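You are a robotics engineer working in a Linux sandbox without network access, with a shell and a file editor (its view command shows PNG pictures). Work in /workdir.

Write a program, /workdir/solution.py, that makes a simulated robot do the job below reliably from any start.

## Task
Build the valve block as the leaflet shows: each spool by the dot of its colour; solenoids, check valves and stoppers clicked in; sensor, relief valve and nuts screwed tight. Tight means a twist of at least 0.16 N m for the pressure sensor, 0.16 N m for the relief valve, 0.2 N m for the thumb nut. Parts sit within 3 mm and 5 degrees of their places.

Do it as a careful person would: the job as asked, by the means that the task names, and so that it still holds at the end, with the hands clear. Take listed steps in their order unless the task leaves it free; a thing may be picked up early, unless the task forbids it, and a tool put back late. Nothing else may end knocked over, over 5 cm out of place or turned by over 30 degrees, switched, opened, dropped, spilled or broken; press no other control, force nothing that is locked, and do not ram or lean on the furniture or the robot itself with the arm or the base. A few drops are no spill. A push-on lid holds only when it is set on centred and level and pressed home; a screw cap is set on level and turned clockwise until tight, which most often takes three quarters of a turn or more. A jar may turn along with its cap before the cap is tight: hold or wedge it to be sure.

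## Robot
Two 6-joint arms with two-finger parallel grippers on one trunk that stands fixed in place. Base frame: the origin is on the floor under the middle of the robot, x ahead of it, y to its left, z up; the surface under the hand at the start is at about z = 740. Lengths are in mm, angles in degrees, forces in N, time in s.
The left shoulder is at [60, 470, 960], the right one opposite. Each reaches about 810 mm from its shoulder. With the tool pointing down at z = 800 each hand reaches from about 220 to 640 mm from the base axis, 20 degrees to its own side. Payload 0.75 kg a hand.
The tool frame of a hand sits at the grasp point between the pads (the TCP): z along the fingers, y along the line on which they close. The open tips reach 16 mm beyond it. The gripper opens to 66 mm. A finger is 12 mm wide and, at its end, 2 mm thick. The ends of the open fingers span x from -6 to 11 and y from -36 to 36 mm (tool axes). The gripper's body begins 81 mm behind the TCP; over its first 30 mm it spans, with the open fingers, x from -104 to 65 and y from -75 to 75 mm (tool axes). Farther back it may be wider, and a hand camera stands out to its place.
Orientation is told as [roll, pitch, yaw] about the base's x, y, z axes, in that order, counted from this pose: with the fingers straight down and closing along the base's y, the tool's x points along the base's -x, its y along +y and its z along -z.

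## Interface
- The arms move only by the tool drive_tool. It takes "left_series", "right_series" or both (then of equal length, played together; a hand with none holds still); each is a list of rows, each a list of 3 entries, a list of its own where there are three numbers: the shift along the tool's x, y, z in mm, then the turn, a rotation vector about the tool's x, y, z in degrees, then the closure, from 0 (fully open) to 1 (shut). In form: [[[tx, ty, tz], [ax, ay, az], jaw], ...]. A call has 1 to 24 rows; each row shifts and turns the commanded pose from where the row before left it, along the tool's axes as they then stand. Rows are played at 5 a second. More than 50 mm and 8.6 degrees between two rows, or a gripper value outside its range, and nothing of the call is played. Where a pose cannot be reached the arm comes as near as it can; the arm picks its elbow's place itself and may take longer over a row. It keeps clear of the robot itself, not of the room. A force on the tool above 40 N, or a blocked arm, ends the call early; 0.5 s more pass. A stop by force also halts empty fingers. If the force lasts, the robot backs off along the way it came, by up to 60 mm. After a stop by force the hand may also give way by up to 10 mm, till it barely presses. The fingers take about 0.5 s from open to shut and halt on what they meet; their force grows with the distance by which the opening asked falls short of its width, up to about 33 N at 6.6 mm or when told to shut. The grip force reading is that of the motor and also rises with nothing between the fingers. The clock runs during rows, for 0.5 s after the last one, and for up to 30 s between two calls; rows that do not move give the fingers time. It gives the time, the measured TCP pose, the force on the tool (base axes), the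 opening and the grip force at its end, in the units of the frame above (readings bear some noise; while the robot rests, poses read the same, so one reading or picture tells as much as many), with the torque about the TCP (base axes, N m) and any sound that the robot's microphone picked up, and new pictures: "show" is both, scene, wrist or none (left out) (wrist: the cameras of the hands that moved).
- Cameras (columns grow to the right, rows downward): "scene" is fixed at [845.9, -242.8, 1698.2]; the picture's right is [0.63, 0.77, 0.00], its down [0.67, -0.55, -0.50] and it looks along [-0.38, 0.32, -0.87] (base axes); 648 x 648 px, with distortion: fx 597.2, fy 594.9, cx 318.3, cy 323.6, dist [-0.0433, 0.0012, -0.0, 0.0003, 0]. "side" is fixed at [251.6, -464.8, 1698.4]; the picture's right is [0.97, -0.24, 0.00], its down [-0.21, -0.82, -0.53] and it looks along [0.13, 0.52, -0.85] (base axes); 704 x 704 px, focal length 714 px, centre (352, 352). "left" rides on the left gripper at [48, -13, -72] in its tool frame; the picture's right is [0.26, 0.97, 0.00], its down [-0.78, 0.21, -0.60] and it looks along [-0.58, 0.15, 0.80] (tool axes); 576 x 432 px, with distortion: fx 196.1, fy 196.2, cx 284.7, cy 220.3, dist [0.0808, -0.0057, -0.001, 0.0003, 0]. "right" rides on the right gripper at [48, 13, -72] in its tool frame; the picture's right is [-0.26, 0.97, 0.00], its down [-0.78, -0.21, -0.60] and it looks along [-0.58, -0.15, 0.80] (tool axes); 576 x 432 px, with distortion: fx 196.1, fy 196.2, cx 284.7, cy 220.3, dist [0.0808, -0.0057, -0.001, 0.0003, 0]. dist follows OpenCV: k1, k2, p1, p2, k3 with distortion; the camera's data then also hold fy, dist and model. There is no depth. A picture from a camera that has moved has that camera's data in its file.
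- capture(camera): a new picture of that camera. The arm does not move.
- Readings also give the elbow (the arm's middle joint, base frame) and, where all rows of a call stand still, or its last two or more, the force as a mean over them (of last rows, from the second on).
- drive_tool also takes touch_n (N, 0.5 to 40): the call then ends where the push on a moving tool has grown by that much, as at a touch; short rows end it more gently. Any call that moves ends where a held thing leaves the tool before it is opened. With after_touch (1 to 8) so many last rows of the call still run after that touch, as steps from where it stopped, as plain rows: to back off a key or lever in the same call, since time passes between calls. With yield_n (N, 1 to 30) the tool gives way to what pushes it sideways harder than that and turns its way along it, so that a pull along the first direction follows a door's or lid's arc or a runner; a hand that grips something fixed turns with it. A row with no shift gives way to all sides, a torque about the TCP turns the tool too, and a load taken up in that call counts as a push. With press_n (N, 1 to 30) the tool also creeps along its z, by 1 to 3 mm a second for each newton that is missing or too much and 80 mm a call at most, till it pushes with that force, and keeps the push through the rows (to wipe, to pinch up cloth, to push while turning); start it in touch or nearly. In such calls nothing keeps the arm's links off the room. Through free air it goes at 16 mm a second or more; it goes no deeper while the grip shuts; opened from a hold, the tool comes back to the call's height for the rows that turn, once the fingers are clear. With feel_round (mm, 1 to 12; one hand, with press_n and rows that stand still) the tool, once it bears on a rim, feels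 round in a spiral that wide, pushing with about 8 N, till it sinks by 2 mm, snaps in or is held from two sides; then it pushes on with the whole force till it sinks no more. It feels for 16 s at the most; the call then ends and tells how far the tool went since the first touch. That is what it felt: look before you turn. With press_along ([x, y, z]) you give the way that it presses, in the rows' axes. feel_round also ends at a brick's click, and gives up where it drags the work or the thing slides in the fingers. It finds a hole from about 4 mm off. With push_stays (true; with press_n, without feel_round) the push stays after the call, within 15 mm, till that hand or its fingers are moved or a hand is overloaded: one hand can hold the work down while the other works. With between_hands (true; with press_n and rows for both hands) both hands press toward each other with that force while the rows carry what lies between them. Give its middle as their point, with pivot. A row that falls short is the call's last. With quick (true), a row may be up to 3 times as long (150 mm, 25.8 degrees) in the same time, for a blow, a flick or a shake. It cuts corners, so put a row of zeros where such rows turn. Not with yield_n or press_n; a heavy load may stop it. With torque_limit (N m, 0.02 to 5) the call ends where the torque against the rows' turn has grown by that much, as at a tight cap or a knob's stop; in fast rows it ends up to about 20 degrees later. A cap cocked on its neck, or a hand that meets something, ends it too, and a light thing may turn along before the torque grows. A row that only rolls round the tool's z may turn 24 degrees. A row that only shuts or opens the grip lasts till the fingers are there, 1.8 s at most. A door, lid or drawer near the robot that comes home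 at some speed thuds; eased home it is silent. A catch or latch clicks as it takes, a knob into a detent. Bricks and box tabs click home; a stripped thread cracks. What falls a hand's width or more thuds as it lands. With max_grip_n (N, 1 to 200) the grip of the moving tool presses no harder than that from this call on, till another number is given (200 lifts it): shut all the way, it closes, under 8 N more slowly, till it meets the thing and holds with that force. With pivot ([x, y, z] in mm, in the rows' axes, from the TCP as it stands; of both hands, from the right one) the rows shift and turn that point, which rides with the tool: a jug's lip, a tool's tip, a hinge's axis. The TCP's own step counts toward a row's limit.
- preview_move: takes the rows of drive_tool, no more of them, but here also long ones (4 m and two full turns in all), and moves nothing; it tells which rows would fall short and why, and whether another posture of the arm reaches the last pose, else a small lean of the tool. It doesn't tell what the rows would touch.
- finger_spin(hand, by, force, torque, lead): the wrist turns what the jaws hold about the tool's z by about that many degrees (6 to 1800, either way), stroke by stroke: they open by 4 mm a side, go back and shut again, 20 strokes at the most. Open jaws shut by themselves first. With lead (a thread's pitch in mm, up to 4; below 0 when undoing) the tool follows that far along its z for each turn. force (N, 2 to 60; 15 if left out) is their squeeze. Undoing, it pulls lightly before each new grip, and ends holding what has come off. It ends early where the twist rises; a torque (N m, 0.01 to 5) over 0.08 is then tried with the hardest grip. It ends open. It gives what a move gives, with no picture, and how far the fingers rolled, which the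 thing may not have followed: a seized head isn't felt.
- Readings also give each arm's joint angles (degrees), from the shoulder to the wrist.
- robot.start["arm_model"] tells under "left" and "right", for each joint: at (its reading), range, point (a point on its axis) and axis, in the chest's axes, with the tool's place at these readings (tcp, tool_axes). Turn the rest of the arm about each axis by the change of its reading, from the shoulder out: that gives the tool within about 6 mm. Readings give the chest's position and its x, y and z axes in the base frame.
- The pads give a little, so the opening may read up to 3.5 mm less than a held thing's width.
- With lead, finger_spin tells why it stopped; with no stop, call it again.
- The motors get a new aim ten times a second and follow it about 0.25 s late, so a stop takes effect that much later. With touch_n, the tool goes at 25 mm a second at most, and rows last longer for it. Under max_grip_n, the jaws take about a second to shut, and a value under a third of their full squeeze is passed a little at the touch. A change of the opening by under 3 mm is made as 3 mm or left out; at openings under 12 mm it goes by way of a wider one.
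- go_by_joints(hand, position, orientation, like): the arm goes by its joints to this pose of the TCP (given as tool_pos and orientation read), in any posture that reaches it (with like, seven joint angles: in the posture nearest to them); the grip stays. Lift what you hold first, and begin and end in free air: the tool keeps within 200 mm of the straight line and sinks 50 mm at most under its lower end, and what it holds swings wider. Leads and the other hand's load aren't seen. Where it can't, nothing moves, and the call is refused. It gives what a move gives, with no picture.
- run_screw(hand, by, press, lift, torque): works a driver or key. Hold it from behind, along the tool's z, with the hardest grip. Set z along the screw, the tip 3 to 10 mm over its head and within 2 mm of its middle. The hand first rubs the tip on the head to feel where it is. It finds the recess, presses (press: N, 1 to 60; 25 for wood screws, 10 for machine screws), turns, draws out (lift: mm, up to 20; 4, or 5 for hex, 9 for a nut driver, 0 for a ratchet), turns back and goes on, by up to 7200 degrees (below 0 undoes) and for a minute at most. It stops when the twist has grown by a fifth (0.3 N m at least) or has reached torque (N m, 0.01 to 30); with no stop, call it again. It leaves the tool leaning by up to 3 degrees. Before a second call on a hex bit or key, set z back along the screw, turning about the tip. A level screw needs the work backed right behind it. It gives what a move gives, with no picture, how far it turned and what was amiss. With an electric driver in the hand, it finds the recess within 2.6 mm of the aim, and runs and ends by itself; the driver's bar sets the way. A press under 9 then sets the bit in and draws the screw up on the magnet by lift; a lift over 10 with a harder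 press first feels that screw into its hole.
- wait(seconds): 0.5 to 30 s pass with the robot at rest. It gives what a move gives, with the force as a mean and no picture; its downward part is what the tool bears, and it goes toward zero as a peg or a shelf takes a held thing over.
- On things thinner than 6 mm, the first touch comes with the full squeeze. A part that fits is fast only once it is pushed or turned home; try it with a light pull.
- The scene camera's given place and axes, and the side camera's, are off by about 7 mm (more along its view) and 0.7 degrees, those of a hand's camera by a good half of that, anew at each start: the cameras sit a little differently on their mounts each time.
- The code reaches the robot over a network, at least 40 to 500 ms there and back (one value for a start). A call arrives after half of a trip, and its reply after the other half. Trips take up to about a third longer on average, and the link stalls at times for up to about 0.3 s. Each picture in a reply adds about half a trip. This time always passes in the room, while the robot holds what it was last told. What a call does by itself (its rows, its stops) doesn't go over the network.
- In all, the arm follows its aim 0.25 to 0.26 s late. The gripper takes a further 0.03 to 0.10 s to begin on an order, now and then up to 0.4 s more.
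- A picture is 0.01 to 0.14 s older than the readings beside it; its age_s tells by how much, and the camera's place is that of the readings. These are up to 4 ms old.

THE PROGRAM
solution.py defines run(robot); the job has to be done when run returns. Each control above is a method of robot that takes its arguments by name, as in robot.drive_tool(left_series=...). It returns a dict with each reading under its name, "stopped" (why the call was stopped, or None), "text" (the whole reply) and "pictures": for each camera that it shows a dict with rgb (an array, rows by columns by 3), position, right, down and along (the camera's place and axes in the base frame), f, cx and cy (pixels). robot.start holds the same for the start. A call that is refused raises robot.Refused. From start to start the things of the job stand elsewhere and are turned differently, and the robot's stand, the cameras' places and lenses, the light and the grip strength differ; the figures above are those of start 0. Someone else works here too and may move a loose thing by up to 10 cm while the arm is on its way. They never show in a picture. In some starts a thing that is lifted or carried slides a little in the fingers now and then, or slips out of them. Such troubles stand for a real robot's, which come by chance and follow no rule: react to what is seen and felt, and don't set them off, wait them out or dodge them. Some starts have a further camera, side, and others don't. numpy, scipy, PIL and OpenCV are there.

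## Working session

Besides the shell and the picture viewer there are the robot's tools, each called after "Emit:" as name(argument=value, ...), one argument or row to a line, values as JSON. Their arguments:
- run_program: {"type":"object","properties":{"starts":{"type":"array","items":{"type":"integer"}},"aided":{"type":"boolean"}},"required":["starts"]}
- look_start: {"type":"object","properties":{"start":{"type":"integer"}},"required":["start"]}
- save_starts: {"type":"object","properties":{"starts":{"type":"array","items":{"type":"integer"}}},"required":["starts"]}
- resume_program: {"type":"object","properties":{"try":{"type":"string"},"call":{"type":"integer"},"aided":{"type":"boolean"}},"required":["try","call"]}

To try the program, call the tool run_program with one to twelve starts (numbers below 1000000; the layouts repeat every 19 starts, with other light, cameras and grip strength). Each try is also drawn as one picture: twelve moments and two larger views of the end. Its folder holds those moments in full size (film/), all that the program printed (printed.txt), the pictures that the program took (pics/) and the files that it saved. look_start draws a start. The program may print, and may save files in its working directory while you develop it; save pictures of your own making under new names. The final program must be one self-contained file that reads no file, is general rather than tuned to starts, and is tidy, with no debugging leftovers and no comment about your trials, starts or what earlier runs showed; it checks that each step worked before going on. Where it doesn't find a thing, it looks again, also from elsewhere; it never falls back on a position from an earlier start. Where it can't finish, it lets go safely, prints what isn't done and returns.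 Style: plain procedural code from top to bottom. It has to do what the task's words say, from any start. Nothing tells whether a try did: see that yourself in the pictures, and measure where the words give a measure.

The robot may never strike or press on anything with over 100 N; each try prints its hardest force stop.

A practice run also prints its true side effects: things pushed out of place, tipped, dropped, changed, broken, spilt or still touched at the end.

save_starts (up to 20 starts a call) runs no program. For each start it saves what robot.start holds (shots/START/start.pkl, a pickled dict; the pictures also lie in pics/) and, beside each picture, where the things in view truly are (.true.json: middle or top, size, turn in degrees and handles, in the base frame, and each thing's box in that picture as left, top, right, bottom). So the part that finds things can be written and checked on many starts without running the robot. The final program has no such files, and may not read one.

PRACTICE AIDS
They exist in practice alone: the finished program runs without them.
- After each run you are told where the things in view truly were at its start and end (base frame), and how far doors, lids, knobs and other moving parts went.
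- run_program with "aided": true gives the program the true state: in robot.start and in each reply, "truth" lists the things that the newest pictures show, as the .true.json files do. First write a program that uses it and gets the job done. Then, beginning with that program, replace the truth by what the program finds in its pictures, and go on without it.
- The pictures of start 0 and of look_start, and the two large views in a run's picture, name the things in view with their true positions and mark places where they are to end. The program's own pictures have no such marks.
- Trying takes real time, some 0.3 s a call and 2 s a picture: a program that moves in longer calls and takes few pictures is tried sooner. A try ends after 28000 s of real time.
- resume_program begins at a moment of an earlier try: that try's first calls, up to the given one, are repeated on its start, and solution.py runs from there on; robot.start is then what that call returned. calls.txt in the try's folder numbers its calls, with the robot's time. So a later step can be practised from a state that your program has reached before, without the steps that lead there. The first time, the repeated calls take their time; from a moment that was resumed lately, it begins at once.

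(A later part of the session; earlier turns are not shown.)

```bash
cd /workdir && cat src/60_handling.py; cat seg.py; cat e0.py
```

```text
# ---------------------------------------------------------------- taking up and putting down

def height_over(hand, p):
    return pose_now(hand)[0][2] - p[2]


def grasp_pose(move):
    """The grasp of a move with the tool pose for it, from where the part is now thought to be."""
    part = move["part"]
    held, axis = loosened(grasp(part["kind"], move["grasp"]), part["axis"], move["slip"])
    return (held,) + tool_for(held, part["p"], axis, move["line"])


def pick_cost(move, wider=0.0):
    (held, p, axes), part = grasp_pose(move), move["part"]
    return tool_cost(move["hand"], p[None], axes[None], HOVER, held["opening"][None] + wider, obstacles(part), floor_under(part["p"]))[0]


def look_before(move):
    """Goes over the part of a move and measures it and its neighbours. Tells whether the move still holds."""
    hand, part = move["hand"], move["part"]
    (held, p, axes), cost, before = grasp_pose(move), pick_cost(move), dict(part)
    hover = postures(hand, p + way_in(axes) * HOVER, axes)
    set_order(hand)
    views = [view for view in best_views(STATE["looks"], part["p"], 2) if np.linalg.norm(view["p"] - part["p"]) < 260]
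    eye = camera_pose(hand, hover - ARM[hand]["error"][:6], ARM[hand]["error"])[0]
    if not any(angle_between(view["p"] - part["p"], eye - part["p"]) > 30 for view in views):
        views += look_from_aside(hand, part, [eye], hover)
    roomy = arm_clearance(hand, obstacles(), hover[None], finger_points(FULL_OPENING))[0] >= 8
    views.append(view_from(hand, hover, obstacles(), FULL_OPENING if roomy else held["opening"]))
    review(views, part["p"])
    there = any(other is part for other in STATE["loose"])
    STATE["looks"] = views if there else []
    return (there and np.linalg.norm(part["p"] - before["p"]) < 20 and angle_between(part["axis"], before["axis"]) < 12
            and pick_cost(move) < cost + 2.5)


def sink(hand, p, axes, way):
    """Goes the last bit down to a tool pose. Gives the height at which the tool stays over it."""
    above = max(height_over(hand, p), 1.0) / way[2]
    steer(hand, postures(hand, p + way * np.outer([0.7, 0.4, 0.2, 0.07, 0], above), axes))
    extra = 0.0
    for _ in range(2):
        if height_over(hand, p) > 0.8:
            extra += min(height_over(hand, p), 2.5)
            steer(hand, postures(hand, (p - UP * extra)[None], axes))
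    return height_over(hand, p)


def withdraw(hand, height=HOVER, **options):
    """Lifts the tool clear of what lies between the fingers."""
    p, axes = pose_now(hand)
    path = posture(hand, p + way_in(axes) * np.outer([0.05, 0.12, 0.25, 0.45, 0.7, 1], height), axes)
    path = path[~np.isnan(path).any(1)]
    return steer(hand, path if len(path) else [joints_now(hand) - [0, 5, 0, 0, 0, 0]], **options)


def still_held(hand):
    held = ARM[hand]["held"]
    if not max(min(held["grip"], held["width"] - 1) - 3.5, 2.5) < ARM[hand]["width"] < held["grip"] + 3.5:
        raise Trouble("the %s slipped in the fingers" % held["kind"])


def lift(hand, height=HOVER):
    """Lifts the held part, and lets go of it if it is stuck."""
    held, (p, axes) = ARM[hand]["held"], pose_now(hand)
    if withdraw(hand, height)["stopped"] and height_over(hand, p) < 10:
        STATE["loose"] = STATE["loose"] + [loose_part(held["kind"], p + axes @ held["p"], axes @ held["axis"])]
        let_go(hand)
        raise Trouble("the %s did not come up" % held["kind"])


def take_up(move):
    """Grips the part of a move and lifts it."""
    hand, part = move["hand"], move["part"]
    (held, p, axes), cost = grasp_pose(move), pick_cost(move)
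    opening = held["opening"] + max(wider for wider in (0, 3, 6, 10) if pick_cost(move, wider) <= cost + 0.9)
    ARM[hand]["jaw"], STATE["looks"] = closure(opening), []
    part.update(sure=False, failed=part.get("failed", 0) + blame(hand, held))
    home_in(hand, p + way_in(axes) * 17, axes, GRIP_POINT, 1.8, way_in(axes))
    if sink(hand, p, axes, way_in(axes)) > 3.5:
        withdraw(hand)
        raise Trouble("the fingers did not get down beside the " + part["kind"])
    p, axes = pose_now(hand)
    set_opening(hand, 0, 3)
    thickest = max(held["width"], 2 * stack(part["kind"])[2].max() - 1.5)
    if not max(held["width"] - 7, 3) < ARM[hand]["width"] < thickest + 3:
        set_opening(hand, max(opening, ARM[hand]["width"] + 7), 2)
        withdraw(hand)
        raise Trouble("the fingers missed the " + part["kind"])
    if not any(move["slip"]) and not held["axis"][1]:
        held.update(p=axes.T @ (part["p"] - p) * [1, 0, 1], axis=unit(axes.T @ part["axis"] * [1, 0, 1]))
    ARM[hand]["held"] = {**held, "p": held["p"] * [1, 0, 1], "grip": ARM[hand]["width"], "origin": part, "line": move["line"]}
    STATE["loose"] = but(STATE["loose"], part)
    lift(hand)
    still_held(hand)


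def let_go(hand, **options):
    relax(hand)
    set_opening(hand, max(ARM[hand]["held"]["width"], ARM[hand]["width"]) + 7.5, 2)
    ARM[hand]["held"] = None
    return withdraw(hand, **options)


def lower(hand, p, axes, goal, push=0.0, step=3.0):
    """Leads the tool straight down to a height over p, with a push that grows on the way. Gives the height reached."""
    height = max(height_over(hand, p), goal)
    count = max(int((height - goal) / step) + 1, 3 if push else 1)
    share = np.arange(1, count + 1) / count
    steer(hand, postures(hand, p + np.outer(height + share * (goal - height), UP), axes), push=push * share)
    return height_over(hand, p)


def put_down(hand, end, line):
    """Sets the held part down on the bench."""
    p, axes = tool_for(ARM[hand]["held"], end["p"], end["axis"], line)
    travel(hand, postures(hand, p + UP * HOVER, axes), obstacles(), 1, "wrist")
    steer(hand, postures(hand, p + np.outer([30, 18, 11, 7], UP), axes))
    if ARM[hand]["width"] < 2.5:
        raise Trouble("the %s fell out of the fingers" % end["kind"])
    if lower(hand, p, axes, -3) < -1.5:
        lower(hand, p, axes, -5.5)
    STATE["loose"] = STATE["loose"] + [loose_part(end["kind"], end["p"], end["axis"])]
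    let_go(hand)


def clear_hands(seats):
    """After trouble: sets down what a hand still holds, or looks for what it has lost."""
    for hand, arm in ARM.items():
        held, (p, axes) = arm["held"], pose_now(hand)
        if held is None:
            continue
        part = {"kind": held["kind"], "p": p + axes @ held["p"], "axis": axes @ held["axis"]}
        if arm["width"] < 2.5:
            arm["held"], STATE["last seen"][held["kind"]] = None, part["p"]
            withdraw(hand)
            search(held["kind"])
        else:
            move = plan_move(part, of_kind(seats, held["kind"]), 1, False, hand)
            put_down(hand, *((move["end"], move["end line"]) if np.isfinite(move["cost"]) else (held["origin"], held["line"])))


def push_aside(move):
    """Takes up the part of a move and pushes another one along the bench with it."""
    hand, pushed = move["hand"], move["pushed"]
    take_up(move)
    path, axes = tool_for(ARM[hand]["held"], move["path"], move["end axis"], move["end line"])
    travel(hand, postures(hand, path[0] + UP * HOVER, axes), obstacles())
    still_held(hand)
    home_in(hand, path[0] + UP * 12, axes, GRIP_POINT, 2.0)
    if sink(hand, path[0], axes, UP) < 4:
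        steer(hand, postures(hand, np.linspace(*path, int(np.linalg.norm(path[1] - path[0]) / 4) + 2), axes))
        pushed["p"] = pushed["p"] + move["shift"]
    pushed.update(sure=False, failed=0)
    withdraw(hand)


# ---------------------------------------------------------------- fitting

def feel_for_hole(hand, p, axes, force):
    """Lets the arm feel round for a hole. Gives the place p, shifted to where it found one."""
    relax(hand)
    if not play(hand, [], 3, press_n=force, feel_round=4, press_along=(axes.T @ -UP).tolist())["stopped"]:
        set_order(hand)
    return np.append(pose_now(hand)[0][:2], p[2])


def lead_in(hand, kind, p, axes):
    """Leads the held part from over its hole down to where it is let go. Tells whether it got far enough."""
    (meets, release, _), began = FITS[kind], STATE["time"]
    for edge in sorted({meets, INNER_EDGES.get(kind, meets)}, reverse=True):
        depth = max(edge - 5, release)
        if lower(hand, p, axes, depth - 1) > depth + 2 and lower(hand, p, axes, depth - 1, 5) > depth + 2 and STATE["click"] <= began:
            p = feel_for_hole(hand, p, axes, 10)
            if height_over(hand, p) > depth + 2.5 and STATE["click"] <= began:
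                return False
    if kind in CLICKING:
        for push in (8, 16, 22, 27):
            if STATE["click"] <= began and ARM[hand]["width"] > 2.5:
                if lower(hand, p, axes, max(release - 2, height_over(hand, p) - (14 if push < 10 else 4)), push, 4) > -3.5:
                    return STATE["click"] > began
        return True
    for push in (0, 4, 8):
        if height_over(hand, p) > release + 1.5:
            lower(hand, p, axes, max(release - 0.5, height_over(hand, p) - 14), push, 5)
    return height_over(hand, p) < release + 4


def check_seated(hand, part, view):
    """Makes sure that a part is seen in its seat, in the view at hand or else in one more from aside."""
    for _ in range(2):
        rating = rated(part, [free_pixels(view, STATE["loose"])])
        if rating["share"] > -0.2 and rating["seen"] > 0.04:
            return
        view = (look_from_aside(hand, part, [view["p"]], joints_now(hand)) + [view])[0]
    if rated(part, [free_pixels(view, STATE["loose"])])["share"] < -0.2:
        take_back(part)


def put_in(hand, seat, line):
    """Brings the held part over its seat and leads it in."""
    held, kind, meets = ARM[hand]["held"], seat["kind"], FITS[seat["kind"]][0]
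    p, axes = tool_for(held, raised_to(seat, 0), seat["axis"], line)
    travel(hand, postures(hand, p + UP * (meets + 26), axes), obstacles(), 1, "wrist")
    still_held(hand)
    began, tip = STATE["time"], held["p"] - held["axis"] * half_length(kind) * (kind != "strap")
    home_in(hand, p + UP * (meets + 5), axes, tip, 0.9)
    if not lead_in(hand, kind, p, axes):
        STATE["failed"][kind] = STATE["failed"].get(kind, 0) + blame(hand, held)
        relax(hand)
        lift(hand, max(meets + 26 - height_over(hand, p), 15))
        raise Trouble("the %s did not go in" % kind)
    clicked = STATE["click"] > began
    part = {**seat, "seat": seat, "done": clicked if kind in CLICKING else kind not in THREADS, "turned": 0.0, "presses": 0}
    part["p"] = raised_to(seat, THREADS[kind][1]) if kind in THREADS else seat["p"]
    STATE["fitted"].append(part)
    view = hand_view(hand, let_go(hand, rest=1, show="wrist"))
    if kind not in CLICKING:
        check_seated(hand, part, view)


def take_back(part):
    STATE["fitted"] = but(STATE["fitted"], part)
    STATE["last seen"][part["kind"]] = part["p"]
    search(part["kind"])
    raise Trouble("the %s is not in its seat" % part["kind"])


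def press_home(part):
    """Pushes a part down with the shut fingertips till it clicks."""
    kind, began = part["kind"], STATE["time"]
    yaw, pitch = (a.ravel() for a in np.meshgrid(np.arange(-180, 180, 15.0), np.arange(-30, 31, 5.0)))
    axes = np.concatenate([tool_axes(yaw, pitch), tool_axes(yaw) @ about(0, pitch)])
    p, maps = part["p"] + UP * half_length(kind) - axes @ FINGERTIP, obstacles(part)
    costs = np.array([tool_cost(hand, p, axes, HOVER, 0 * p[:, 0], maps, TABLE_Z) for hand in SIDE])
    side, k = np.unravel_index((costs + STATE["random"].random(costs.shape) * part["presses"]).argmin(), costs.shape)
    hand, p, axes = list(SIDE)[side], p[k], axes[k]
    part["presses"] += 1
    take_turn(hand)
    ARM[hand]["jaw"] = 1.0
    travel(hand, postures(hand, p + UP * HOVER, axes), obstacles())
    home_in(hand, p + UP * (4 - FITS[kind][2]), axes, FINGERTIP, 1.2)
    for push in (5, 16, 24, 30, 36):
        if STATE["click"] <= began and height_over(hand, p) > -4:
            lower(hand, p, axes, max(-1, height_over(hand, p) - (24 if push < 10 else 5)), push, 4)
    gone = height_over(hand, p) <= -4
    relax(hand)
    withdraw(hand)
    part["done"] = STATE["click"] > began
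    if not part["done"] and (gone or part["presses"] > 1):
        take_back(part)


def turning_grasp(part):
    """The hand, grasp and cross lines, in clockwise order, for the longest easy stroke round an upright part."""
    kind, maps, best = part["kind"], obstacles(part), (np.inf,)
    table, lines = grasps(kind), ring(48)[::-1]
    for index in np.nonzero(table["usual"] & (table["axis"][:, 2] < -0.75) & (table["cost"] == 0))[0]:
        held = grasp(kind, index)
        held["p"] = held["p"] - [3.5, 0, 0]
        p, axes = tool_for(held, part["p"], UP, lines)
        for hand in SIDE:
            costs = tool_cost(hand, p, axes, 25, np.full(len(p), held["width"] + 7.5), maps, STATE["fixture"]["block"][2])
            q = posture(hand, p, axes)
            for count in (37, 31, 25, 22, 19, 16, 13, 10, 7):
                runs = (np.arange(len(p))[:, None] + np.arange(count)) % len(p)
                smooth = np.nan_to_num(np.abs(np.diff(q[runs], axis=1)), nan=99).max((1, 2)) < 25
                total = np.where(smooth, costs[runs].max(1) + 75 / count + abs(held["axis"][0]) * 12, np.inf)
                if total.min() < best[0]:
                    best = (total.min(), hand, held, lines[runs[total.argmin()]])
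    if not np.isfinite(best[0]):
        raise Trouble("no hand can turn the " + kind)
    return best[1:]


def screw_tight(part):
    """Turns a part clockwise, stroke by stroke, till the twist stops two strokes running."""
    kind, (hand, held, lines) = part["kind"], turning_grasp(part)
    (whole, takes), stroke, opening, tight = THREADS[kind], 7.5 * (len(lines) - 1), held["width"] + 7.5, 0
    p, axes = tool_for(held, part["p"], UP, lines[0])
    take_turn(hand)
    ARM[hand]["jaw"] = closure(opening)
    travel(hand, postures(hand, p + UP * HOVER, axes), obstacles())
    home_in(hand, p + UP * 20, axes, GRIP_POINT, 1.0)
    sink(hand, p, axes, UP)
    for _ in range(int(1.7 * whole / stroke) + 4):
        part["p"] = raised_to(part["seat"], np.interp(part["turned"] + stroke / 2, [0, whole], [takes, FITS[kind][2]]))
        path = postures(hand, *tool_for(held, part["p"] - UP * 1.2, UP, lines))
        quick = bool(part["turned"] + stroke + 90 < whole and not tight)
        ARM[hand]["jaw"] = 1.0
        reply = steer(hand, path[3::3] if quick else path[1:], pause=1, quick=quick, torque_limit=TIGHTENING_TORQUE)
        gripped, reached = ARM[hand]["width"] > held["width"] - 6, np.abs(path - joints_now(hand)).max(1).argmin()
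        twisted = "torque" in str(reply["stopped"]) or reply[hand + "_wrist_torque"][2] > TIGHTENING_TORQUE
        part["turned"], tight = part["turned"] + 7.5 * reached, tight + 1 if twisted else 0
        ARM[hand]["jaw"] = closure(opening)
        if tight == 2 or not gripped:
            break
        steer(hand, path[:reached + 1:3][::-1], pause=1, quick=True)
    set_opening(hand, opening, 2)
    view = hand_view(hand, withdraw(hand, rest=1, show="wrist"))
    if not gripped:
        take_back(part)
    check_seated(hand, part, view)
    if tight < 2:
        raise Trouble("the %s does not get tight" % kind)
    part.update(p=part["seat"]["p"], done=True)
import sys,re
# seg.py run start pattern [before] [max]: prints the lines before each match, from the last look_before/put_in on
L=open(f'runs/{sys.argv[1]}_start{sys.argv[2]}/log.txt').read().split('\n'); pat=sys.argv[3]; nb=int(sys.argv[4]) if len(sys.argv)>4 else 10; mx=sys.argv[5] if len(sys.argv)>5 else '0:2'
hits=[i for i,l in enumerate(L) if re.search(pat,l)]; a,b=map(int,mx.split(':'))
for i in hits[a:b]:
    for l in L[max(i-nb,0):i+1]: print(re.sub(r' +',' ',l).replace('; the commanded pose is now the measured','').replace('stopped in row','stop')[:170])
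    print()cat: e0.py: No such file or directory
```

```bash
cd /workdir && cat src/35_bench.py src/40_parts.py; cat mk.py; ls . dev; cat dev/e0.py
```

```text
# ---------------------------------------------------------------- colours and the bench

def bench_grid(step):
    block = STATE["fixture"]["block"]
    xs, ys = np.arange(block[0] - 320, block[0] + 480, step), np.arange(block[1] - 800, block[1] + 800, step)
    return np.stack(np.meshgrid(xs, ys, [TABLE_Z], indexing="ij"), -1)[:, :, 0]


def balance_colours(views):
    """Finds each camera's colour gains from the mat round the block."""
    grid = bench_grid(12).reshape(-1, 3)
    grid = grid[(np.abs(grid[:, :2] - STATE["fixture"]["block"][:2]) < [200, 550]).all(1)]
    for camera in {view["camera"] for view in views}:
        seen = []
        for view in views:
            if view["camera"] == camera:
                uv = project(view, grid)
                seen.append(sample(view["rgb"], uv[in_picture(view, uv, 2) & ~unseen(view, uv)]) + 1.0)
        seen = np.concatenate(seen + [MAT_RGB[None]])
        green = seen[:, 1] / np.maximum(seen[:, 0], 0.9 * seen[:, 2]) * (seen[:, 1] > 50)
        STATE["gain"][camera] = MAT_RGB / np.median(seen[green >= np.percentile(green, 95) - 0.07], 0)


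def likelihoods(view):
    """Log likelihood of each pixel under each colour."""
    if "colour table" not in STATE:
        red, blue, level = np.meshgrid(np.arange(80) * 0.03 - 0.9, np.arange(90) * 0.03 - 1.6, np.arange(32) * 0.1 + 2.5,
                                       indexing="ij")
        STATE["colour table"] = np.array([
            10 * (-np.log(su * sw * (high - low)) - 4 * np.log(1 + (((red - u) / su) ** 2 + ((blue - w) / sw) ** 2) / 6)
                  - 3 * np.log(1 + ((level - np.clip(level, low, high)) / 0.2) ** 2)).ravel()
            for u, su, w, sw, low, high in COLOURS.values()]).round().astype(np.int16)
        STATE["colour table"][CLASSES.index("hole")] = STATE["colour table"][-2:].max(0)
    smooth = cv2.GaussianBlur(view["rgb"].astype(np.float32), (0, 0), 0.6)
    r, g, b = cv2.split(cv2.log(smooth * STATE["gain"][view["camera"]].astype(np.float32) + 10))
    code = ((np.clip((r - g + 0.915) / 0.03, 0, 79).astype(np.int32) * 90 + np.clip((b - g + 1.615) / 0.03, 0, 89).astype(np.int32)) * 32
            + np.clip((np.maximum(np.maximum(r, g), b) - 2.45) / 0.1, 0, 31).astype(np.int32))
    return STATE["colour table"].take(code, 1)


def box_points(pose, half):
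    edge = np.linspace(-1, 1, 7)
    rim = np.array([(x, y, 0) for x in edge for y in edge if max(abs(x), abs(y)) == 1]) * np.append(half, 0)
    top = pose[:3] + rim @ about(2, pose[3]).T
    return np.vstack([top, top * [1, 1, 0] + UP * TABLE_Z])


def leaflet_points(pose, local):
    return np.append(pose[..., :2], pose[..., :1] * 0 + TABLE_Z, -1)[..., None, :] + local @ back(about(2, pose[..., 2]))


def evidence(view):
    """For each colour, how much more a pixel looks like it than like the bare scene there: -100 to 100."""
    if "evidence" not in view:
        like = likelihoods(view)
        coarse = np.stack(np.meshgrid(*(np.arange(0, size, 4.0) + 1.5 for size in like.shape[:0:-1])), -1)
        spot = on_level(view, coarse, TABLE_Z)[..., :2]
        low, high = STATE["bench"]
        bench = cv2.resize(((spot > low) & (spot < high)).all(-1).astype(np.uint8), like.shape[:0:-1], interpolation=0)
        if "leaflet" in STATE:
            corners = np.array([(x, y * LEAFLET_HALF, z) for y in np.linspace(-1, 1, 7)
                                for x, z in ((0, 0), (LEAFLET_LEAN / 2, LEAFLET_HEIGHT / 2), (LEAFLET_LEAN, LEAFLET_HEIGHT), (LEAFLET_DEPTH, 0))])
            bench[outline(view, leaflet_points(STATE["leaflet"], corners), 4) > 0] = 0
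        front = on_fixture("block", [(x, y, z) for y in (-85, -30, 30, 85) for x, z in ((-48, -15), (-48, -45), (-64, -45))])
        ground = {"tray": 1 - bench, "steel": 1 - bench, "black": 1 - bench, "red": 0 * bench, "blue": 0 * bench}
        for pose, half, colour in fixed_boxes():
            covered = outline(view, box_points(pose, half), 2)
            for name in {"tray": ("tray",), "steel": ("steel", "black", "tray"), "black": ("black",)}[colour]:
                ground[name] = ground[name] | covered
        for y in BORE_Y:
            covered = outline(view, on_fixture("block", ring(8) * 6 + [DOT_X, y, 0]), 2)
            ground["red"], ground["blue"] = ground["red"] | covered, ground["blue"] | covered
        bare = np.maximum(like[0], -40)
        for name, covered in ground.items():
            bare = np.where(covered, np.maximum(bare, like[CLASSES.index(name)]), bare)
        rival = np.maximum(like.max(0) - 25, bare)
        view["evidence"] = np.clip(3 * (like - rival), -100, 100).astype(np.int8)
        view["bench"] = bench & ~outline(view, front, 2) if view["p"][0] < front[:, 0].max() else bench
    return view["evidence"]


def mat_pixels(view):
    """1 where a pixel looks like the mat, -1 where it doesn't, 0 where the robot hides it."""
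    like = likelihoods(view)
    return np.where(view["hidden"], 0, np.sign(like[0] - like[1:].max(0))).astype(np.float32)


def find_bench(views):
    """Finds the mat's extent, the cells where it was seen bare, and the leaflet's stand."""
    grid, mats = bench_grid(6), [mat_pixels(view) for view in views]
    votes = np.array([sample(mat, project(view, grid)) * (rays(view, project(view, grid))[..., 2] < -0.35) for view, mat in zip(views, mats)])
    bare = (votes > 0.5).sum(0) > 0.3 * (votes < -0.5).sum(0)
    labels, _ = ndimage.label(ndimage.binary_opening(bare, np.ones((4, 4))))
    mat = labels == np.bincount(labels[labels > 0]).argmax()
    rows, columns = (np.nonzero(mat.sum(k) > 0.2 * mat.sum(k).max())[0] for k in (1, 0))
    STATE["bench"] = (grid[rows[0], columns[0], :2], grid[rows[-1], columns[-1], :2])

    across = np.linspace(-1, 1, 9) * (LEAFLET_HALF - 6)
    card = np.array([(h * LEAFLET_LEAN, y, h * LEAFLET_HEIGHT) for h in (0.02, 0.1, 0.5, 0.95) for y in across])
    round_it = np.array([(x, y, 0) for x in (-6, -25) for y in across]
                        + [(x, side * (LEAFLET_HALF + y), 0) for x in (3, 20) for y in (6, 20) for side in (1, -1)])
    sign = np.append(-np.ones(len(card)), np.ones(len(round_it)))

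    def score(poses):
        points = leaflet_points(poses, np.vstack([card, round_it]))
        return sum(sample(mat, project(view, points)) @ sign for view, mat in zip(views, mats))

    block = STATE["fixture"]["block"]
    poses = np.stack(np.meshgrid(block[0] + np.arange(110, 380, 22), block[1] + np.arange(-300, 301, 50), np.arange(-24, 25, 8)), -1)
    poses = poses.reshape(-1, 3)
    random = np.random.default_rng(0)
    for size in (1, 1, 0.5, 0.5, 0.25, 0.15):
        poses = poses[np.argsort(-score(poses))[:6]]
        poses = np.vstack([poses, (poses + random.normal(size=(25, 6, 3)) * [10, 25, 4] * size).reshape(-1, 3)])
    STATE["leaflet"] = poses[score(poses).argmax()]
    STATE["heights"] = height_map()


# ---------------------------------------------------------------- the shape of the parts

def stack(kind):
    """Lower ends, upper ends, radii and colours of a part's cylinders; heights count from its middle."""
    key = ("stack", kind)
    if key not in STATE:
        tops, radii, colours = zip(*SHAPES[kind]["stack"])
        tops = np.array(tops, float)
        STATE[key] = (np.append(0, tops[:-1]) - tops[-1] / 2, tops - tops[-1] / 2, np.array(radii, float),
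                      np.array([CLASSES.index(colour) for colour in colours]))
    return STATE[key]


def half_length(kind):
    return SHAPES[kind]["stack"][-1][0] / 2


def frames(kind, p, axis, eye):
    """For parts seen from an eye: axes toward the eye (up for the strap), sideways and along, and the angle of view."""
    toward = unit(eye - p) if kind != "strap" else UP
    along = (toward * axis).sum(-1, keepdims=True)
    front = unit(toward - along * axis + 1e-7 * cross(axis, np.array([0.3, 0.5, 0.8])))
    return np.stack([front, cross(axis, front), axis + 0 * front], -2), np.degrees(np.arccos(np.clip(along[..., 0], -1, 1)))


def cast_strap(part, origin, directions):
    frame = frames("strap", part["p"], part["axis"], None)[0]
    start, way = (origin - part["p"]) @ frame.T, directions @ frame.T + 1e-9
    distance = (np.linspace(-0.5, 0.5, 7) * STRAP_THICKNESS - start[..., :1]) / way[..., :1]
    side, along = (np.abs(start[..., k, None] + distance * way[..., k, None]) for k in (1, 2))
    solid = np.hypot(np.maximum(side - 4, 0), np.maximum(along - 97, 0)) < 11
    for y, radius in STRAP_HOLES:
        solid &= np.hypot(side, along - y) > radius
    distance = np.where(solid, distance, np.inf).min(-1)
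    return distance, CLASSES.index("blue") * np.isfinite(distance)


def cast(part, origin, directions):
    """How far lines run till they meet a part (infinite if they don't), and the colour there (0 if they don't)."""
    if part["kind"] == "strap":
        return cast_strap(part, origin, directions)
    low, high, radii, colours = stack(part["kind"])
    origin = origin - part["p"]
    height, rise = origin @ part["axis"], directions @ part["axis"] + 1e-9
    start, way = origin - height[..., None] * part["axis"], directions - rise[..., None] * part["axis"]
    speed = (way * way).sum(-1) + 1e-12
    nearest = -(start * way).sum(-1) / speed
    room = (radii ** 2 - ((start + nearest[..., None] * way) ** 2).sum(-1, keepdims=True)) / speed[..., None]
    chord = np.sqrt(np.maximum(room, 0))
    ends = [(end - height[..., None]) / rise[..., None] for end in (low, high)]
    entry = np.maximum(np.minimum(*ends), nearest[..., None] - chord)
    entry[(room <= 0) | (entry > np.minimum(np.maximum(*ends), nearest[..., None] + chord))] = np.inf
    distance, colour = entry.min(-1), colours[entry.argmin(-1)]
    met = np.isfinite(distance)
    gone = np.where(met, distance, 0)
    level, radius = height + gone * rise, np.linalg.norm(start + gone[..., None] * way, axis=-1)
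    for end, hole in zip((low[0], high[-1]), SHAPES[part["kind"]]["holes"]):
        colour = np.where((np.abs(level - end) < 0.01) & (radius < hole), CLASSES.index("hole"), colour)
    return distance, colour * met


def rims(kind):
    """Points on the sharp edges of a part, in its own frame, and the edges' directions there."""
    key = ("rims", kind)
    if key not in STATE:
        points, tangents = [], []
        if kind == "strap":
            circle = ring(20)[:, [2, 0, 1]]
            flat = [circle * radius + UP * y for y, radius in STRAP_HOLES] + [circle * 11 + np.sign(circle.round(6)) * [0, 4, 97]]
            flat += [np.array([(0, 15 * side, z) for z in np.arange(-90, 91, 7.5)]) for side in (1, -1)]
            ways = [cross(np.array([1.0, 0, 0]), circle)] * (len(flat) - 2) + [UP + 0 * flat[-1]] * 2
            points = [line + [x * STRAP_THICKNESS, 0, 0] for line in flat for x in (0.5, -0.5)]
            tangents = [way for way in ways for _ in range(2)]
        else:
            low, high, radii, _ = stack(kind)
            circles = {(round(z, 2), r) for ends in (low, high) for z, r in zip(ends, radii)}
            for z, r in sorted(circles | set(zip((low[0], high[-1]), SHAPES[kind]["holes"]))):
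                circle = ring(2 * int(r * 1.2))
                points.append(circle * r + UP * z)
                tangents.append(cross(UP, circle))
        STATE[key] = np.concatenate(points), np.concatenate(tangents)
    return STATE[key]


def hull_points(part):
    return part["p"] + rims(part["kind"])[0] @ frames(part["kind"], part["p"], part["axis"], part["p"] + UP)[0]


def template(kind):
    """Points spread over the face that a part shows from each angle of view, with their colours and the area of each."""
    key = ("template", kind)
    if key not in STATE:
        part, size, rows = {"kind": kind, "p": np.zeros(3), "axis": UP}, half_length(kind) + 10, []
        spread = (np.arange(2400)[:, None] * [0.7548777, 0.5698403] % 1 * 2 - 1) * [16, size]
        for angle in np.arange(0, 181, 10) if kind != "strap" else [90]:
            toward = about(1, angle) @ UP
            aims = spread @ np.array([[0, 1, 0], cross(toward, np.array([0.0, 1, 0]))])
            if kind == "strap":
                aims = aims[np.isfinite(cast({**part, "axis": np.array([1.0, 0, 0])}, aims[:, ::-1] + UP * 50, -UP)[0])]
                points, colour = aims + [STRAP_THICKNESS / 2, 0, 0], np.full(len(aims), CLASSES.index("blue"))
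            else:
                distance, colour = cast(part, toward * 220, unit(aims - toward * 220))
                points = toward * 220 + unit(aims - toward * 220)[colour > 0] * distance[colour > 0, None]
                colour = colour[colour > 0]
            take = np.arange(110) % len(points)
            rows.append((points[take], colour[take], 64 * size * len(points) / len(spread) / len(take)))
        STATE[key] = [np.array(column * (19 // len(rows))) for column in zip(*rows)]
    return STATE[key]


def part_edges(part, view):
    """Points on a part's outline and on the borders between its colours: place, pixel, normal, colours in and out."""
    frame = frames(part["kind"], part["p"], part["axis"], view["p"])[0]
    away = (view["p"] - part["p"]) @ frame[0]
    points, tangents = ([a] for a in rims(part["kind"]))
    for low, high, radius, _ in zip(*stack(part["kind"])):
        for side in (1, -1) if away > radius and part["kind"] != "strap" else ():
            z = np.arange(low + 1.2, high - 0.5, 2.5)[:, None]
            points.append(np.array([radius / away, side * np.sqrt(1 - (radius / away) ** 2), 0]) * radius + UP * z)
            tangents.append(UP + 0 * z)
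    points, tangents = part["p"] + np.concatenate(points) @ frame, np.concatenate(tangents) @ frame
    line = points - view["p"]
    across = unit(cross(line, tangents))
    reach, colour = cast(part, view["p"], unit(line + np.array([-0.15, 0.15, -1.3, 1.3])[:, None, None] * across))
    keep = ((reach[:2].min(0) > np.linalg.norm(line, axis=1) - 1.5) & (colour[0] != colour[1])
            & (colour[:2] == colour[2:]).all(0))
    flip = np.where((colour[:2] == CLASSES.index("hole")).any(0) & (colour[:2] > 0).all(0), colour[0] == CLASSES.index("hole"), reach[3] < reach[2])
    points, tangents, across, colour, flip = points[keep], tangents[keep], across[keep], colour[:2, keep], flip[keep]
    uv, ahead, beside = project(view, points + 0.1 * np.array([0 * across, tangents, np.where(flip[:, None], -across, across)]))
    normal = unit((ahead - uv)[:, ::-1] * [1, -1])
    normal *= np.sign(((beside - uv) * normal).sum(1, keepdims=True))
    return (points, uv, normal) + tuple(np.where(flip, colour[::-1], colour))


# ---------------------------------------------------------------- finding the parts

def pixel_index(view, uv):
    """Flat indices of the pixels nearest to places in a picture."""
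    height, width = view["rgb"].shape[:2]
    return (np.minimum(np.maximum(uv[..., 1] + 0.5, 0), height - 1).astype(np.int32) * width
            + np.minimum(np.maximum(uv[..., 0] + 0.5, 0), width - 1).astype(np.int32))


def part_pixels(view, part):
    points = hull_points(part)
    along = (points - part["p"]) @ part["axis"]
    if part["kind"] == "strap":
        return outline(view, points, 1)
    mask = 0
    for low, high, radius, _ in zip(*stack(part["kind"])):
        thin = np.linalg.norm(points - part["p"] - along[:, None] * part["axis"], axis=1) < radius + 0.1
        mask = mask | outline(view, points[thin & (along > low - 0.1) & (along < high + 0.1)], 1)
    return mask


def free_pixels(view, others):
    """The pixels that are taken neither by the robot nor by the other parts."""
    taken = view["hidden"].copy()
    taken[[0, -1]] = taken[:, [0, -1]] = 1
    for part in others:
        if in_picture(view, project(view, part["p"]), -150):
            taken |= part_pixels(view, part)
    view["free"] = taken == 0
    return view


def match(kind, p, axis, views):
    """For many poses of a part: the area that the views show in its colours, and the area that they could show."""
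    points, colours, areas = template(kind)
    shown = possible = 0
    for view in views:
        frame, angle = frames(kind, p, axis, view["p"])
        row = np.round(angle / 10).astype(int)
        world = (p[:, None] + points[row] @ frame).astype(np.float32)
        index = pixel_index(view, project(view, world))
        free = view["free"].take(index) & (world[..., 2] > height_at(STATE["heights"], world) - 1)
        value = evidence(view).take(colours[row] * view["free"].size + index)
        weight = free * np.where(colours == CLASSES.index("steel"), 0.4, 1.0)[row] * areas[row, None]
        shown, possible = shown + (weight * value).sum(1) / 100, possible + weight.sum(1)
    return shown / len(views), possible / len(views)


def gap_below(kind, p, axis):
    """How far parts in these poses float above the table and fixtures; negative where they sink into them."""
    if kind == "strap":
        under = p[:, None] + axis[:, None] * np.arange(-100, 101, 8.0)[:, None] - UP * STRAP_THICKNESS / 2
    else:
        low, high, radii, _ = stack(kind)
        down = unit(axis * axis[:, 2:] - UP + 1e-6)
        along = np.linspace(low, high, 3).T
        under = p[:, None, None] + axis[:, None, None] * along[..., None] + down[:, None, None] * radii[:, None, None]
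        under = under.reshape(len(p), -1, 3)
    return (under[..., 2] - height_at(STATE["heights"], under)).min(1)


def oddness(kind, p, axis):
    """How unlikely it is that parts rest in these poses, from 0 up."""
    gap = gap_below(kind, p, axis)
    pocket = (axis[:, 2] > 0.98) & (height_at(STATE["heights"], p) > TABLE_Z + 14)
    gap = np.where(pocket & (gap < 0), np.minimum(gap + 14, 0), gap)
    tilt = np.degrees(np.arccos(np.clip(np.abs(axis[:, 2]), 0, 1)))
    return (np.minimum(np.abs(gap) / 25, 1.5) + np.minimum(np.minimum(tilt, 90 - tilt) / 150, 0.1)
            + 0.05 * (axis[:, 2] < -0.5))


def best_views(views, p, count):
    """The views that show a place best."""
    around, rated = p + np.vstack([ring(4) * 9, UP * 8]), []
    for k, view in enumerate(views):
        uv = project(view, around)
        if in_picture(view, uv, 2).any():
            seen = (in_picture(view, uv, 2) & ~unseen(view, uv) & in_sight(STATE["heights"], around, view["p"])).mean()
            if seen > 0.5:
                rated.append((np.linalg.norm(view["p"] - p) / view["f"][0] / seen ** 3, k))
    return [views[k] for coarse, k in sorted(rated)[:count] if coarse < 3.2]


def climb(kind, p, axis, views, sizes):
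    """Random search from the best of some poses of a part. Gives the part with its merit."""
    random, area = np.random.default_rng(0), template(kind)[2].mean() * 110
    turning = 150 / half_length(kind)
    for size in tuple(sizes) + (0,):
        shown, possible = match(kind, p, axis, views)
        merit = shown - 0.5 * area * oddness(kind, p, axis)
        best = np.argsort(-merit)[:3]
        if size:
            p, axis = np.repeat(p[best], 14, 0), np.repeat(axis[best], 14, 0)
            jump = random.normal(size=(2, len(p), 3)) * size * (np.arange(len(p)) % 14 > 0)[:, None]
            jump[:, 1::2, 2] = 0
            jump[1, 1::2] *= np.abs(axis[1::2, 2:]) < 0.99
            p, axis = p + jump[0] * 2.5, unit(axis + jump[1] * np.radians(turning))
    k = best[0]
    return {"kind": kind, "p": p[k], "axis": axis[k], "merit": merit[k], "share": merit[k] / max(possible[k], 0.3 * area)}


def guesses(kind, colour, view, pixel):
    """Poses of a part in which its piece of some colour lies behind a pixel."""
    low, high, radii, colours = stack(kind)
    along = np.average((low + high) / 2, weights=(high - low) * radii * (colours == colour))
    axes = np.vstack([UP, -UP, ring(16), unit(ring(10) + UP * 0.7)]) if kind != "strap" else ring(72)[:36]
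    ray = rays(view, pixel)
    places = view["p"] + ray * ((TABLE_Z + np.arange(4, 100, 4.0) - view["p"][2]) / min(ray[2], -0.05))[:, None]
    p, axes = (places[:, None] - along * axes).reshape(-1, 3), np.tile(axes, (len(places), 1))
    if kind == "strap":
        p, axes = (p + axes * np.arange(-60, 61, 15.0)[:, None, None]).reshape(-1, 3), np.tile(axes, (9, 1))
    likely = oddness(kind, p, axes) < 0.24
    return p[likely], axes[likely]


def blobs(view, colours, least, most):
    """Patches of some colours that nothing explains yet: coarseness of the view there, pixel, place on the bench."""
    mask = (evidence(view)[colours].max(0) > 55) & view["free"] & (view["bench"] > 0)
    _, _, stats, middles = cv2.connectedComponentsWithStats(cv2.morphologyEx(mask.astype(np.uint8), cv2.MORPH_OPEN, np.ones((3, 3))))
    if len(stats) < 2:
        return []
    places = on_level(view, middles[1:], TABLE_Z + 18)
    scale = np.linalg.norm(places - view["p"], axis=1) / view["f"][0]
    area = stats[1:, 4] * scale ** 2
    return [(scale[k] + 60 / area[k], middles[k + 1], places[k]) for k in np.nonzero((area > least) & (area < most) & (scale < 2.6))[0]]


def explain(kinds, colours, view, pixel, place, views):
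    """The parts that could lie behind a patch of colour, the likeliest first."""
    near = [view] + [other for other in best_views(views, place, 3) if other is not view][:2]
    options = []
    for kind in kinds:
        p, axes = guesses(kind, [colour for colour in colours if colour in stack(kind)[3]][0], view, pixel)
        if len(p):
            options.append(climb(kind, p, axes, near, (1,)))
    top = max([part["merit"] for part in options], default=0)
    found = []
    for part in options:
        if part["share"] > 0.03 and part["merit"] > 0.4 * top:
            near = best_views(views, part["p"], 4) or [view]
            for way in (1, -1) if part["kind"] in ("nut", "stopper") else (1,):
                best = climb(part["kind"], part["p"][None], way * part["axis"][None], near, (1.5, 1, 0.6, 0.3))
                found.append({**best, "views": near})
    return sorted(found, key=lambda part: -part["merit"])


def find_parts(views, known, wanted, doubtful=(), centre=np.zeros(3), reach=np.inf):
    """Finds further parts of the wanted kinds (so many of each) among the unexplained patches near a place."""
    wanted, found, doubtful = dict(wanted), [], list(doubtful)
    for view in views:
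        free_pixels(view, known)

    def accept(part):
        wanted[part["kind"]] -= 1
        found.append(part)
        for view in views:
            if in_picture(view, project(view, part["p"]), -150):
                view["free"] &= part_pixels(view, part) == 0
        for other in doubtful:
            if np.linalg.norm(other["p"] - part["p"]) < half_length(part["kind"]) + 80:
                other.update(climb(other["kind"], other["p"][None], other["axis"][None], other["views"], ()))

    for names, least, most in ((("blue",), 900, 1e5), (("orange",), 50, 900), (("blue",), 50, 2000), (("plum", "red"), 50, 1200),
                               (("yellow", "brass"), 50, 1500), (("black",), 170, 2500)):
        colours, tried = [CLASSES.index(name) for name in names], []
        kinds = [kind for kind in wanted if np.isin(stack(kind)[3], colours).any() and (kind == "strap") == (least > 500)]
        if not any(wanted[kind] > 0 for kind in kinds):
            continue
        seeds = [(view,) + blob for view in views for blob in blobs(view, colours, least, most)
                 if np.linalg.norm(blob[2][:2] - centre[:2]) < reach]
        for view, _, pixel, place in sorted(seeds, key=lambda seed: seed[1]):
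            open_kinds = [kind for kind in kinds if wanted[kind] > 0]
            ray = rays(view, pixel)
            again = sum(np.linalg.norm(cross(spot - view["p"], ray)) < 14 for spot in tried)
            if not open_kinds or not view["free"].take(pixel_index(view, pixel)) or again > 1:
                continue
            options = explain(open_kinds, colours, view, pixel, place, views)
            tried.append(options[0]["p"] if options else place)
            if options and options[0]["share"] > 0.45 and len(options[0]["views"]) > 1 and not any(
                    overlap(options[0], other) for other in known + found):
                accept(options[0])
            else:
                doubtful += options
    for _ in range(len(doubtful)):
        doubtful.sort(key=lambda part: part["merit"] * max(part["share"], 0) * (len(part["views"]) > 1 or 0.6))
        part = doubtful.pop()
        if part["share"] > 0.2 and wanted[part["kind"]] > 0 and not any(overlap(part, other) for other in known + found):
            accept(part)
    return found


def overlap(one, other):
    """Whether the cores of two parts run through each other."""
    cores = [part["p"] + part["axis"] * np.linspace(-1, 1, 15)[:, None] * (half_length(part["kind"]) - 6) for part in (one, other)]
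    return np.linalg.norm(cores[0][:, None] - cores[1], axis=2).min() < 8


def found_edges(part, view, reach):
    """The edges of a part that a view shows: point, pixel found, normal and weight."""
    points, uv, normal, inner, outer = part_edges(part, view)
    offsets = np.arange(-reach - 2, reach + 2.01, 0.5)
    line = uv[:, None] + normal[:, None] * offsets[:, None]
    index, strength = pixel_index(view, line), evidence(view).reshape(len(CLASSES), -1)
    inside = (strength[inner[:, None], index] - strength[outer[:, None], index] * (outer > 0)[:, None]) / 100.0
    step = ndimage.convolve1d(inside, [-1, -1, -1, -1, 0, 1, 1, 1, 1], axis=1)[:, 4:-4] / 4
    colour = np.sqrt(sample(view["rgb"], line).astype(np.float32))
    slope = np.linalg.norm(ndimage.gaussian_filter1d(colour, 1.2, axis=1, order=1), axis=2)[:, 4:-4]
    value = slope * np.clip(step, 0, 1) * view["free"].ravel()[index][:, 4:-4]
    k = np.clip(value.argmax(1), 1, value.shape[1] - 2)
    a, b, c = (value[np.arange(len(k)), k + d] for d in (-1, 0, 1))
    offset = offsets[k + 4] + np.clip(0.25 * (a - c) / np.minimum(a - 2 * b + c, -1e-6), -0.5, 0.5)
    free = np.take_along_axis(view["free"].ravel()[index], k[:, None] + [1, 4, 7], 1).all(1)
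    good = ((b >= np.maximum(a, c)) & (b > 0.05) & free & (points[:, 2] > height_at(STATE["heights"], points) - 0.5)
            & in_sight(STATE["heights"], points + UP, view["p"]))
    return points[good], (uv + normal * offset[:, None])[good], normal[good], np.minimum(b[good] / 0.3, 1)


def fit_part(part, views, reaches, prior):
    """Moves a part onto its edges in the views. The prior gives further misses for trial places and axes."""
    p, axis, steps = part["p"], part["axis"], np.vstack([np.zeros(5), np.eye(5) * 0.01])
    for reach in reaches:
        scales = [np.linalg.norm(view["p"] - p) / view["f"][0] for view in views]
        edges = [found_edges({**part, "p": p, "axis": axis}, view, np.ceil(max(reach / scale, 1.5)))
                 for view, scale in zip(views, scales)]
        across, x = np.array(square_to(axis)), np.zeros(5)
        for _ in range(3):
            tried = x + steps
            turns = turn(tried[:, 3:] @ across)
            misses = [prior(p + tried[:, :3], turns @ axis)]
            weights = [np.ones(misses[0].shape[1])]
            for view, scale, (points, found, normal, weight) in zip(views, scales, edges):
                moved = p + tried[:, None, :3] + (points - p) @ back(turns)
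                misses.append(((project(view, moved) - found) * normal).sum(2) * scale)
                weights.append(weight / (1 + (misses[-1][0] / max(0.25 * reach, 0.5 * scale)) ** 2)
                               * 25 / max(weight.sum(), 25) / (0.2 + 0.6 * scale) ** 2)
            miss, weight = np.hstack(misses), np.concatenate(weights)
            slope = (miss[1:] - miss[0]).T / 0.01
            information = slope.T @ (slope * weight[:, None]) + np.diag([0.02] * 3 + [0.004] * 2)
            x = x - np.linalg.solve(information, slope.T @ (weight * miss[0]))
        p, axis = p + x[:3], turn(x[3:] @ across) @ axis
    return {**part, "p": p, "axis": axis}


def refine(part, views):
    """The exact pose of a resting part. One that nearly stands or lies level is taken to do so."""
    kind = part["kind"]

    def resting(weight, level):
        def prior(p, axis):
            tilt = np.degrees(axis[:, :2] if abs(axis[0, 2]) > 0.7 else axis[:, 2:])
            gap = gap_below(kind, p[:1], axis[:1]) + p[:, 2] - p[0, 2]
            return np.column_stack([tilt * level, gap * weight * (abs(gap[0]) < 5)])
        return prior

    part = fit_part(part, views, (4, 2.5, 1.5), resting(0.4, 0.03))
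    tilt = angle_between(part["axis"], UP)
    if min(tilt, abs(tilt - 90), 180 - tilt) < min(110 / half_length(kind), 8):
        part = fit_part(part, views, (1.5,), resting(4.0, 2.0))
    return rated(part, views)


def rated(part, views):
    """A part with the share of it that looks right in some views, and how much of it they could show."""
    shown, possible = match(part["kind"], part["p"][None], part["axis"][None], views)
    return {**part, "share": shown[0] / max(possible[0], 1.0), "seen": possible[0] / (template(part["kind"])[2].mean() * 110)}


import sys,subprocess
open('/workdir/dev/_tmp.py','w').write(''.join(open('/workdir/dev/'+f).read()+'\n' for f in ['devbase.py','trace.py',sys.argv[1]]))
subprocess.run(['python3','build.py','dev/_tmp.py'])
.:
V.pkl
V2.pkl
V3.pkl
build.py
ck
cl.py
colours.pkl
dev
e_1.py
e_2.py
e_3.py
ed.py
lagrows.pkl
log.txt
ls_truth.py
mk.py
mont.py
o1.txt
o2.txt
o3.txt
o7.txt
parts0.pkl
pics
runs
seg.py
shots
solution.py
src
st.py
start0
t1.py
t10.py
t11.py
t12.py
t13.py
t14.py
t15.py
t16.py
t17.py
t18.py
t19.py
t2.py
t20.py
t21.py
t22.py
t23.py
t24.py
t25.py
t26.py
t27.py
t28.py
t3.py
t30.py
t31.py
t32.py
t33.py
t34.py
t35.py
t36.py
t37.py
t38.py
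t39.py
t4.py
t40.py
t41.py
t42.py
t43.py
t44.py
t45.py
t5.py
t6.py
t7.py
t8.py
t9.py
tr.py
v

dev:
__pycache__
_tmp.py
cam.py
devbase.py
e0.py
e2.py
e3.py
e4.py
e5.py
e6.py
e7.py
e8.py
e9.py
kin.py
off.py
rec.py
sol.py
trace.py
x.py
```

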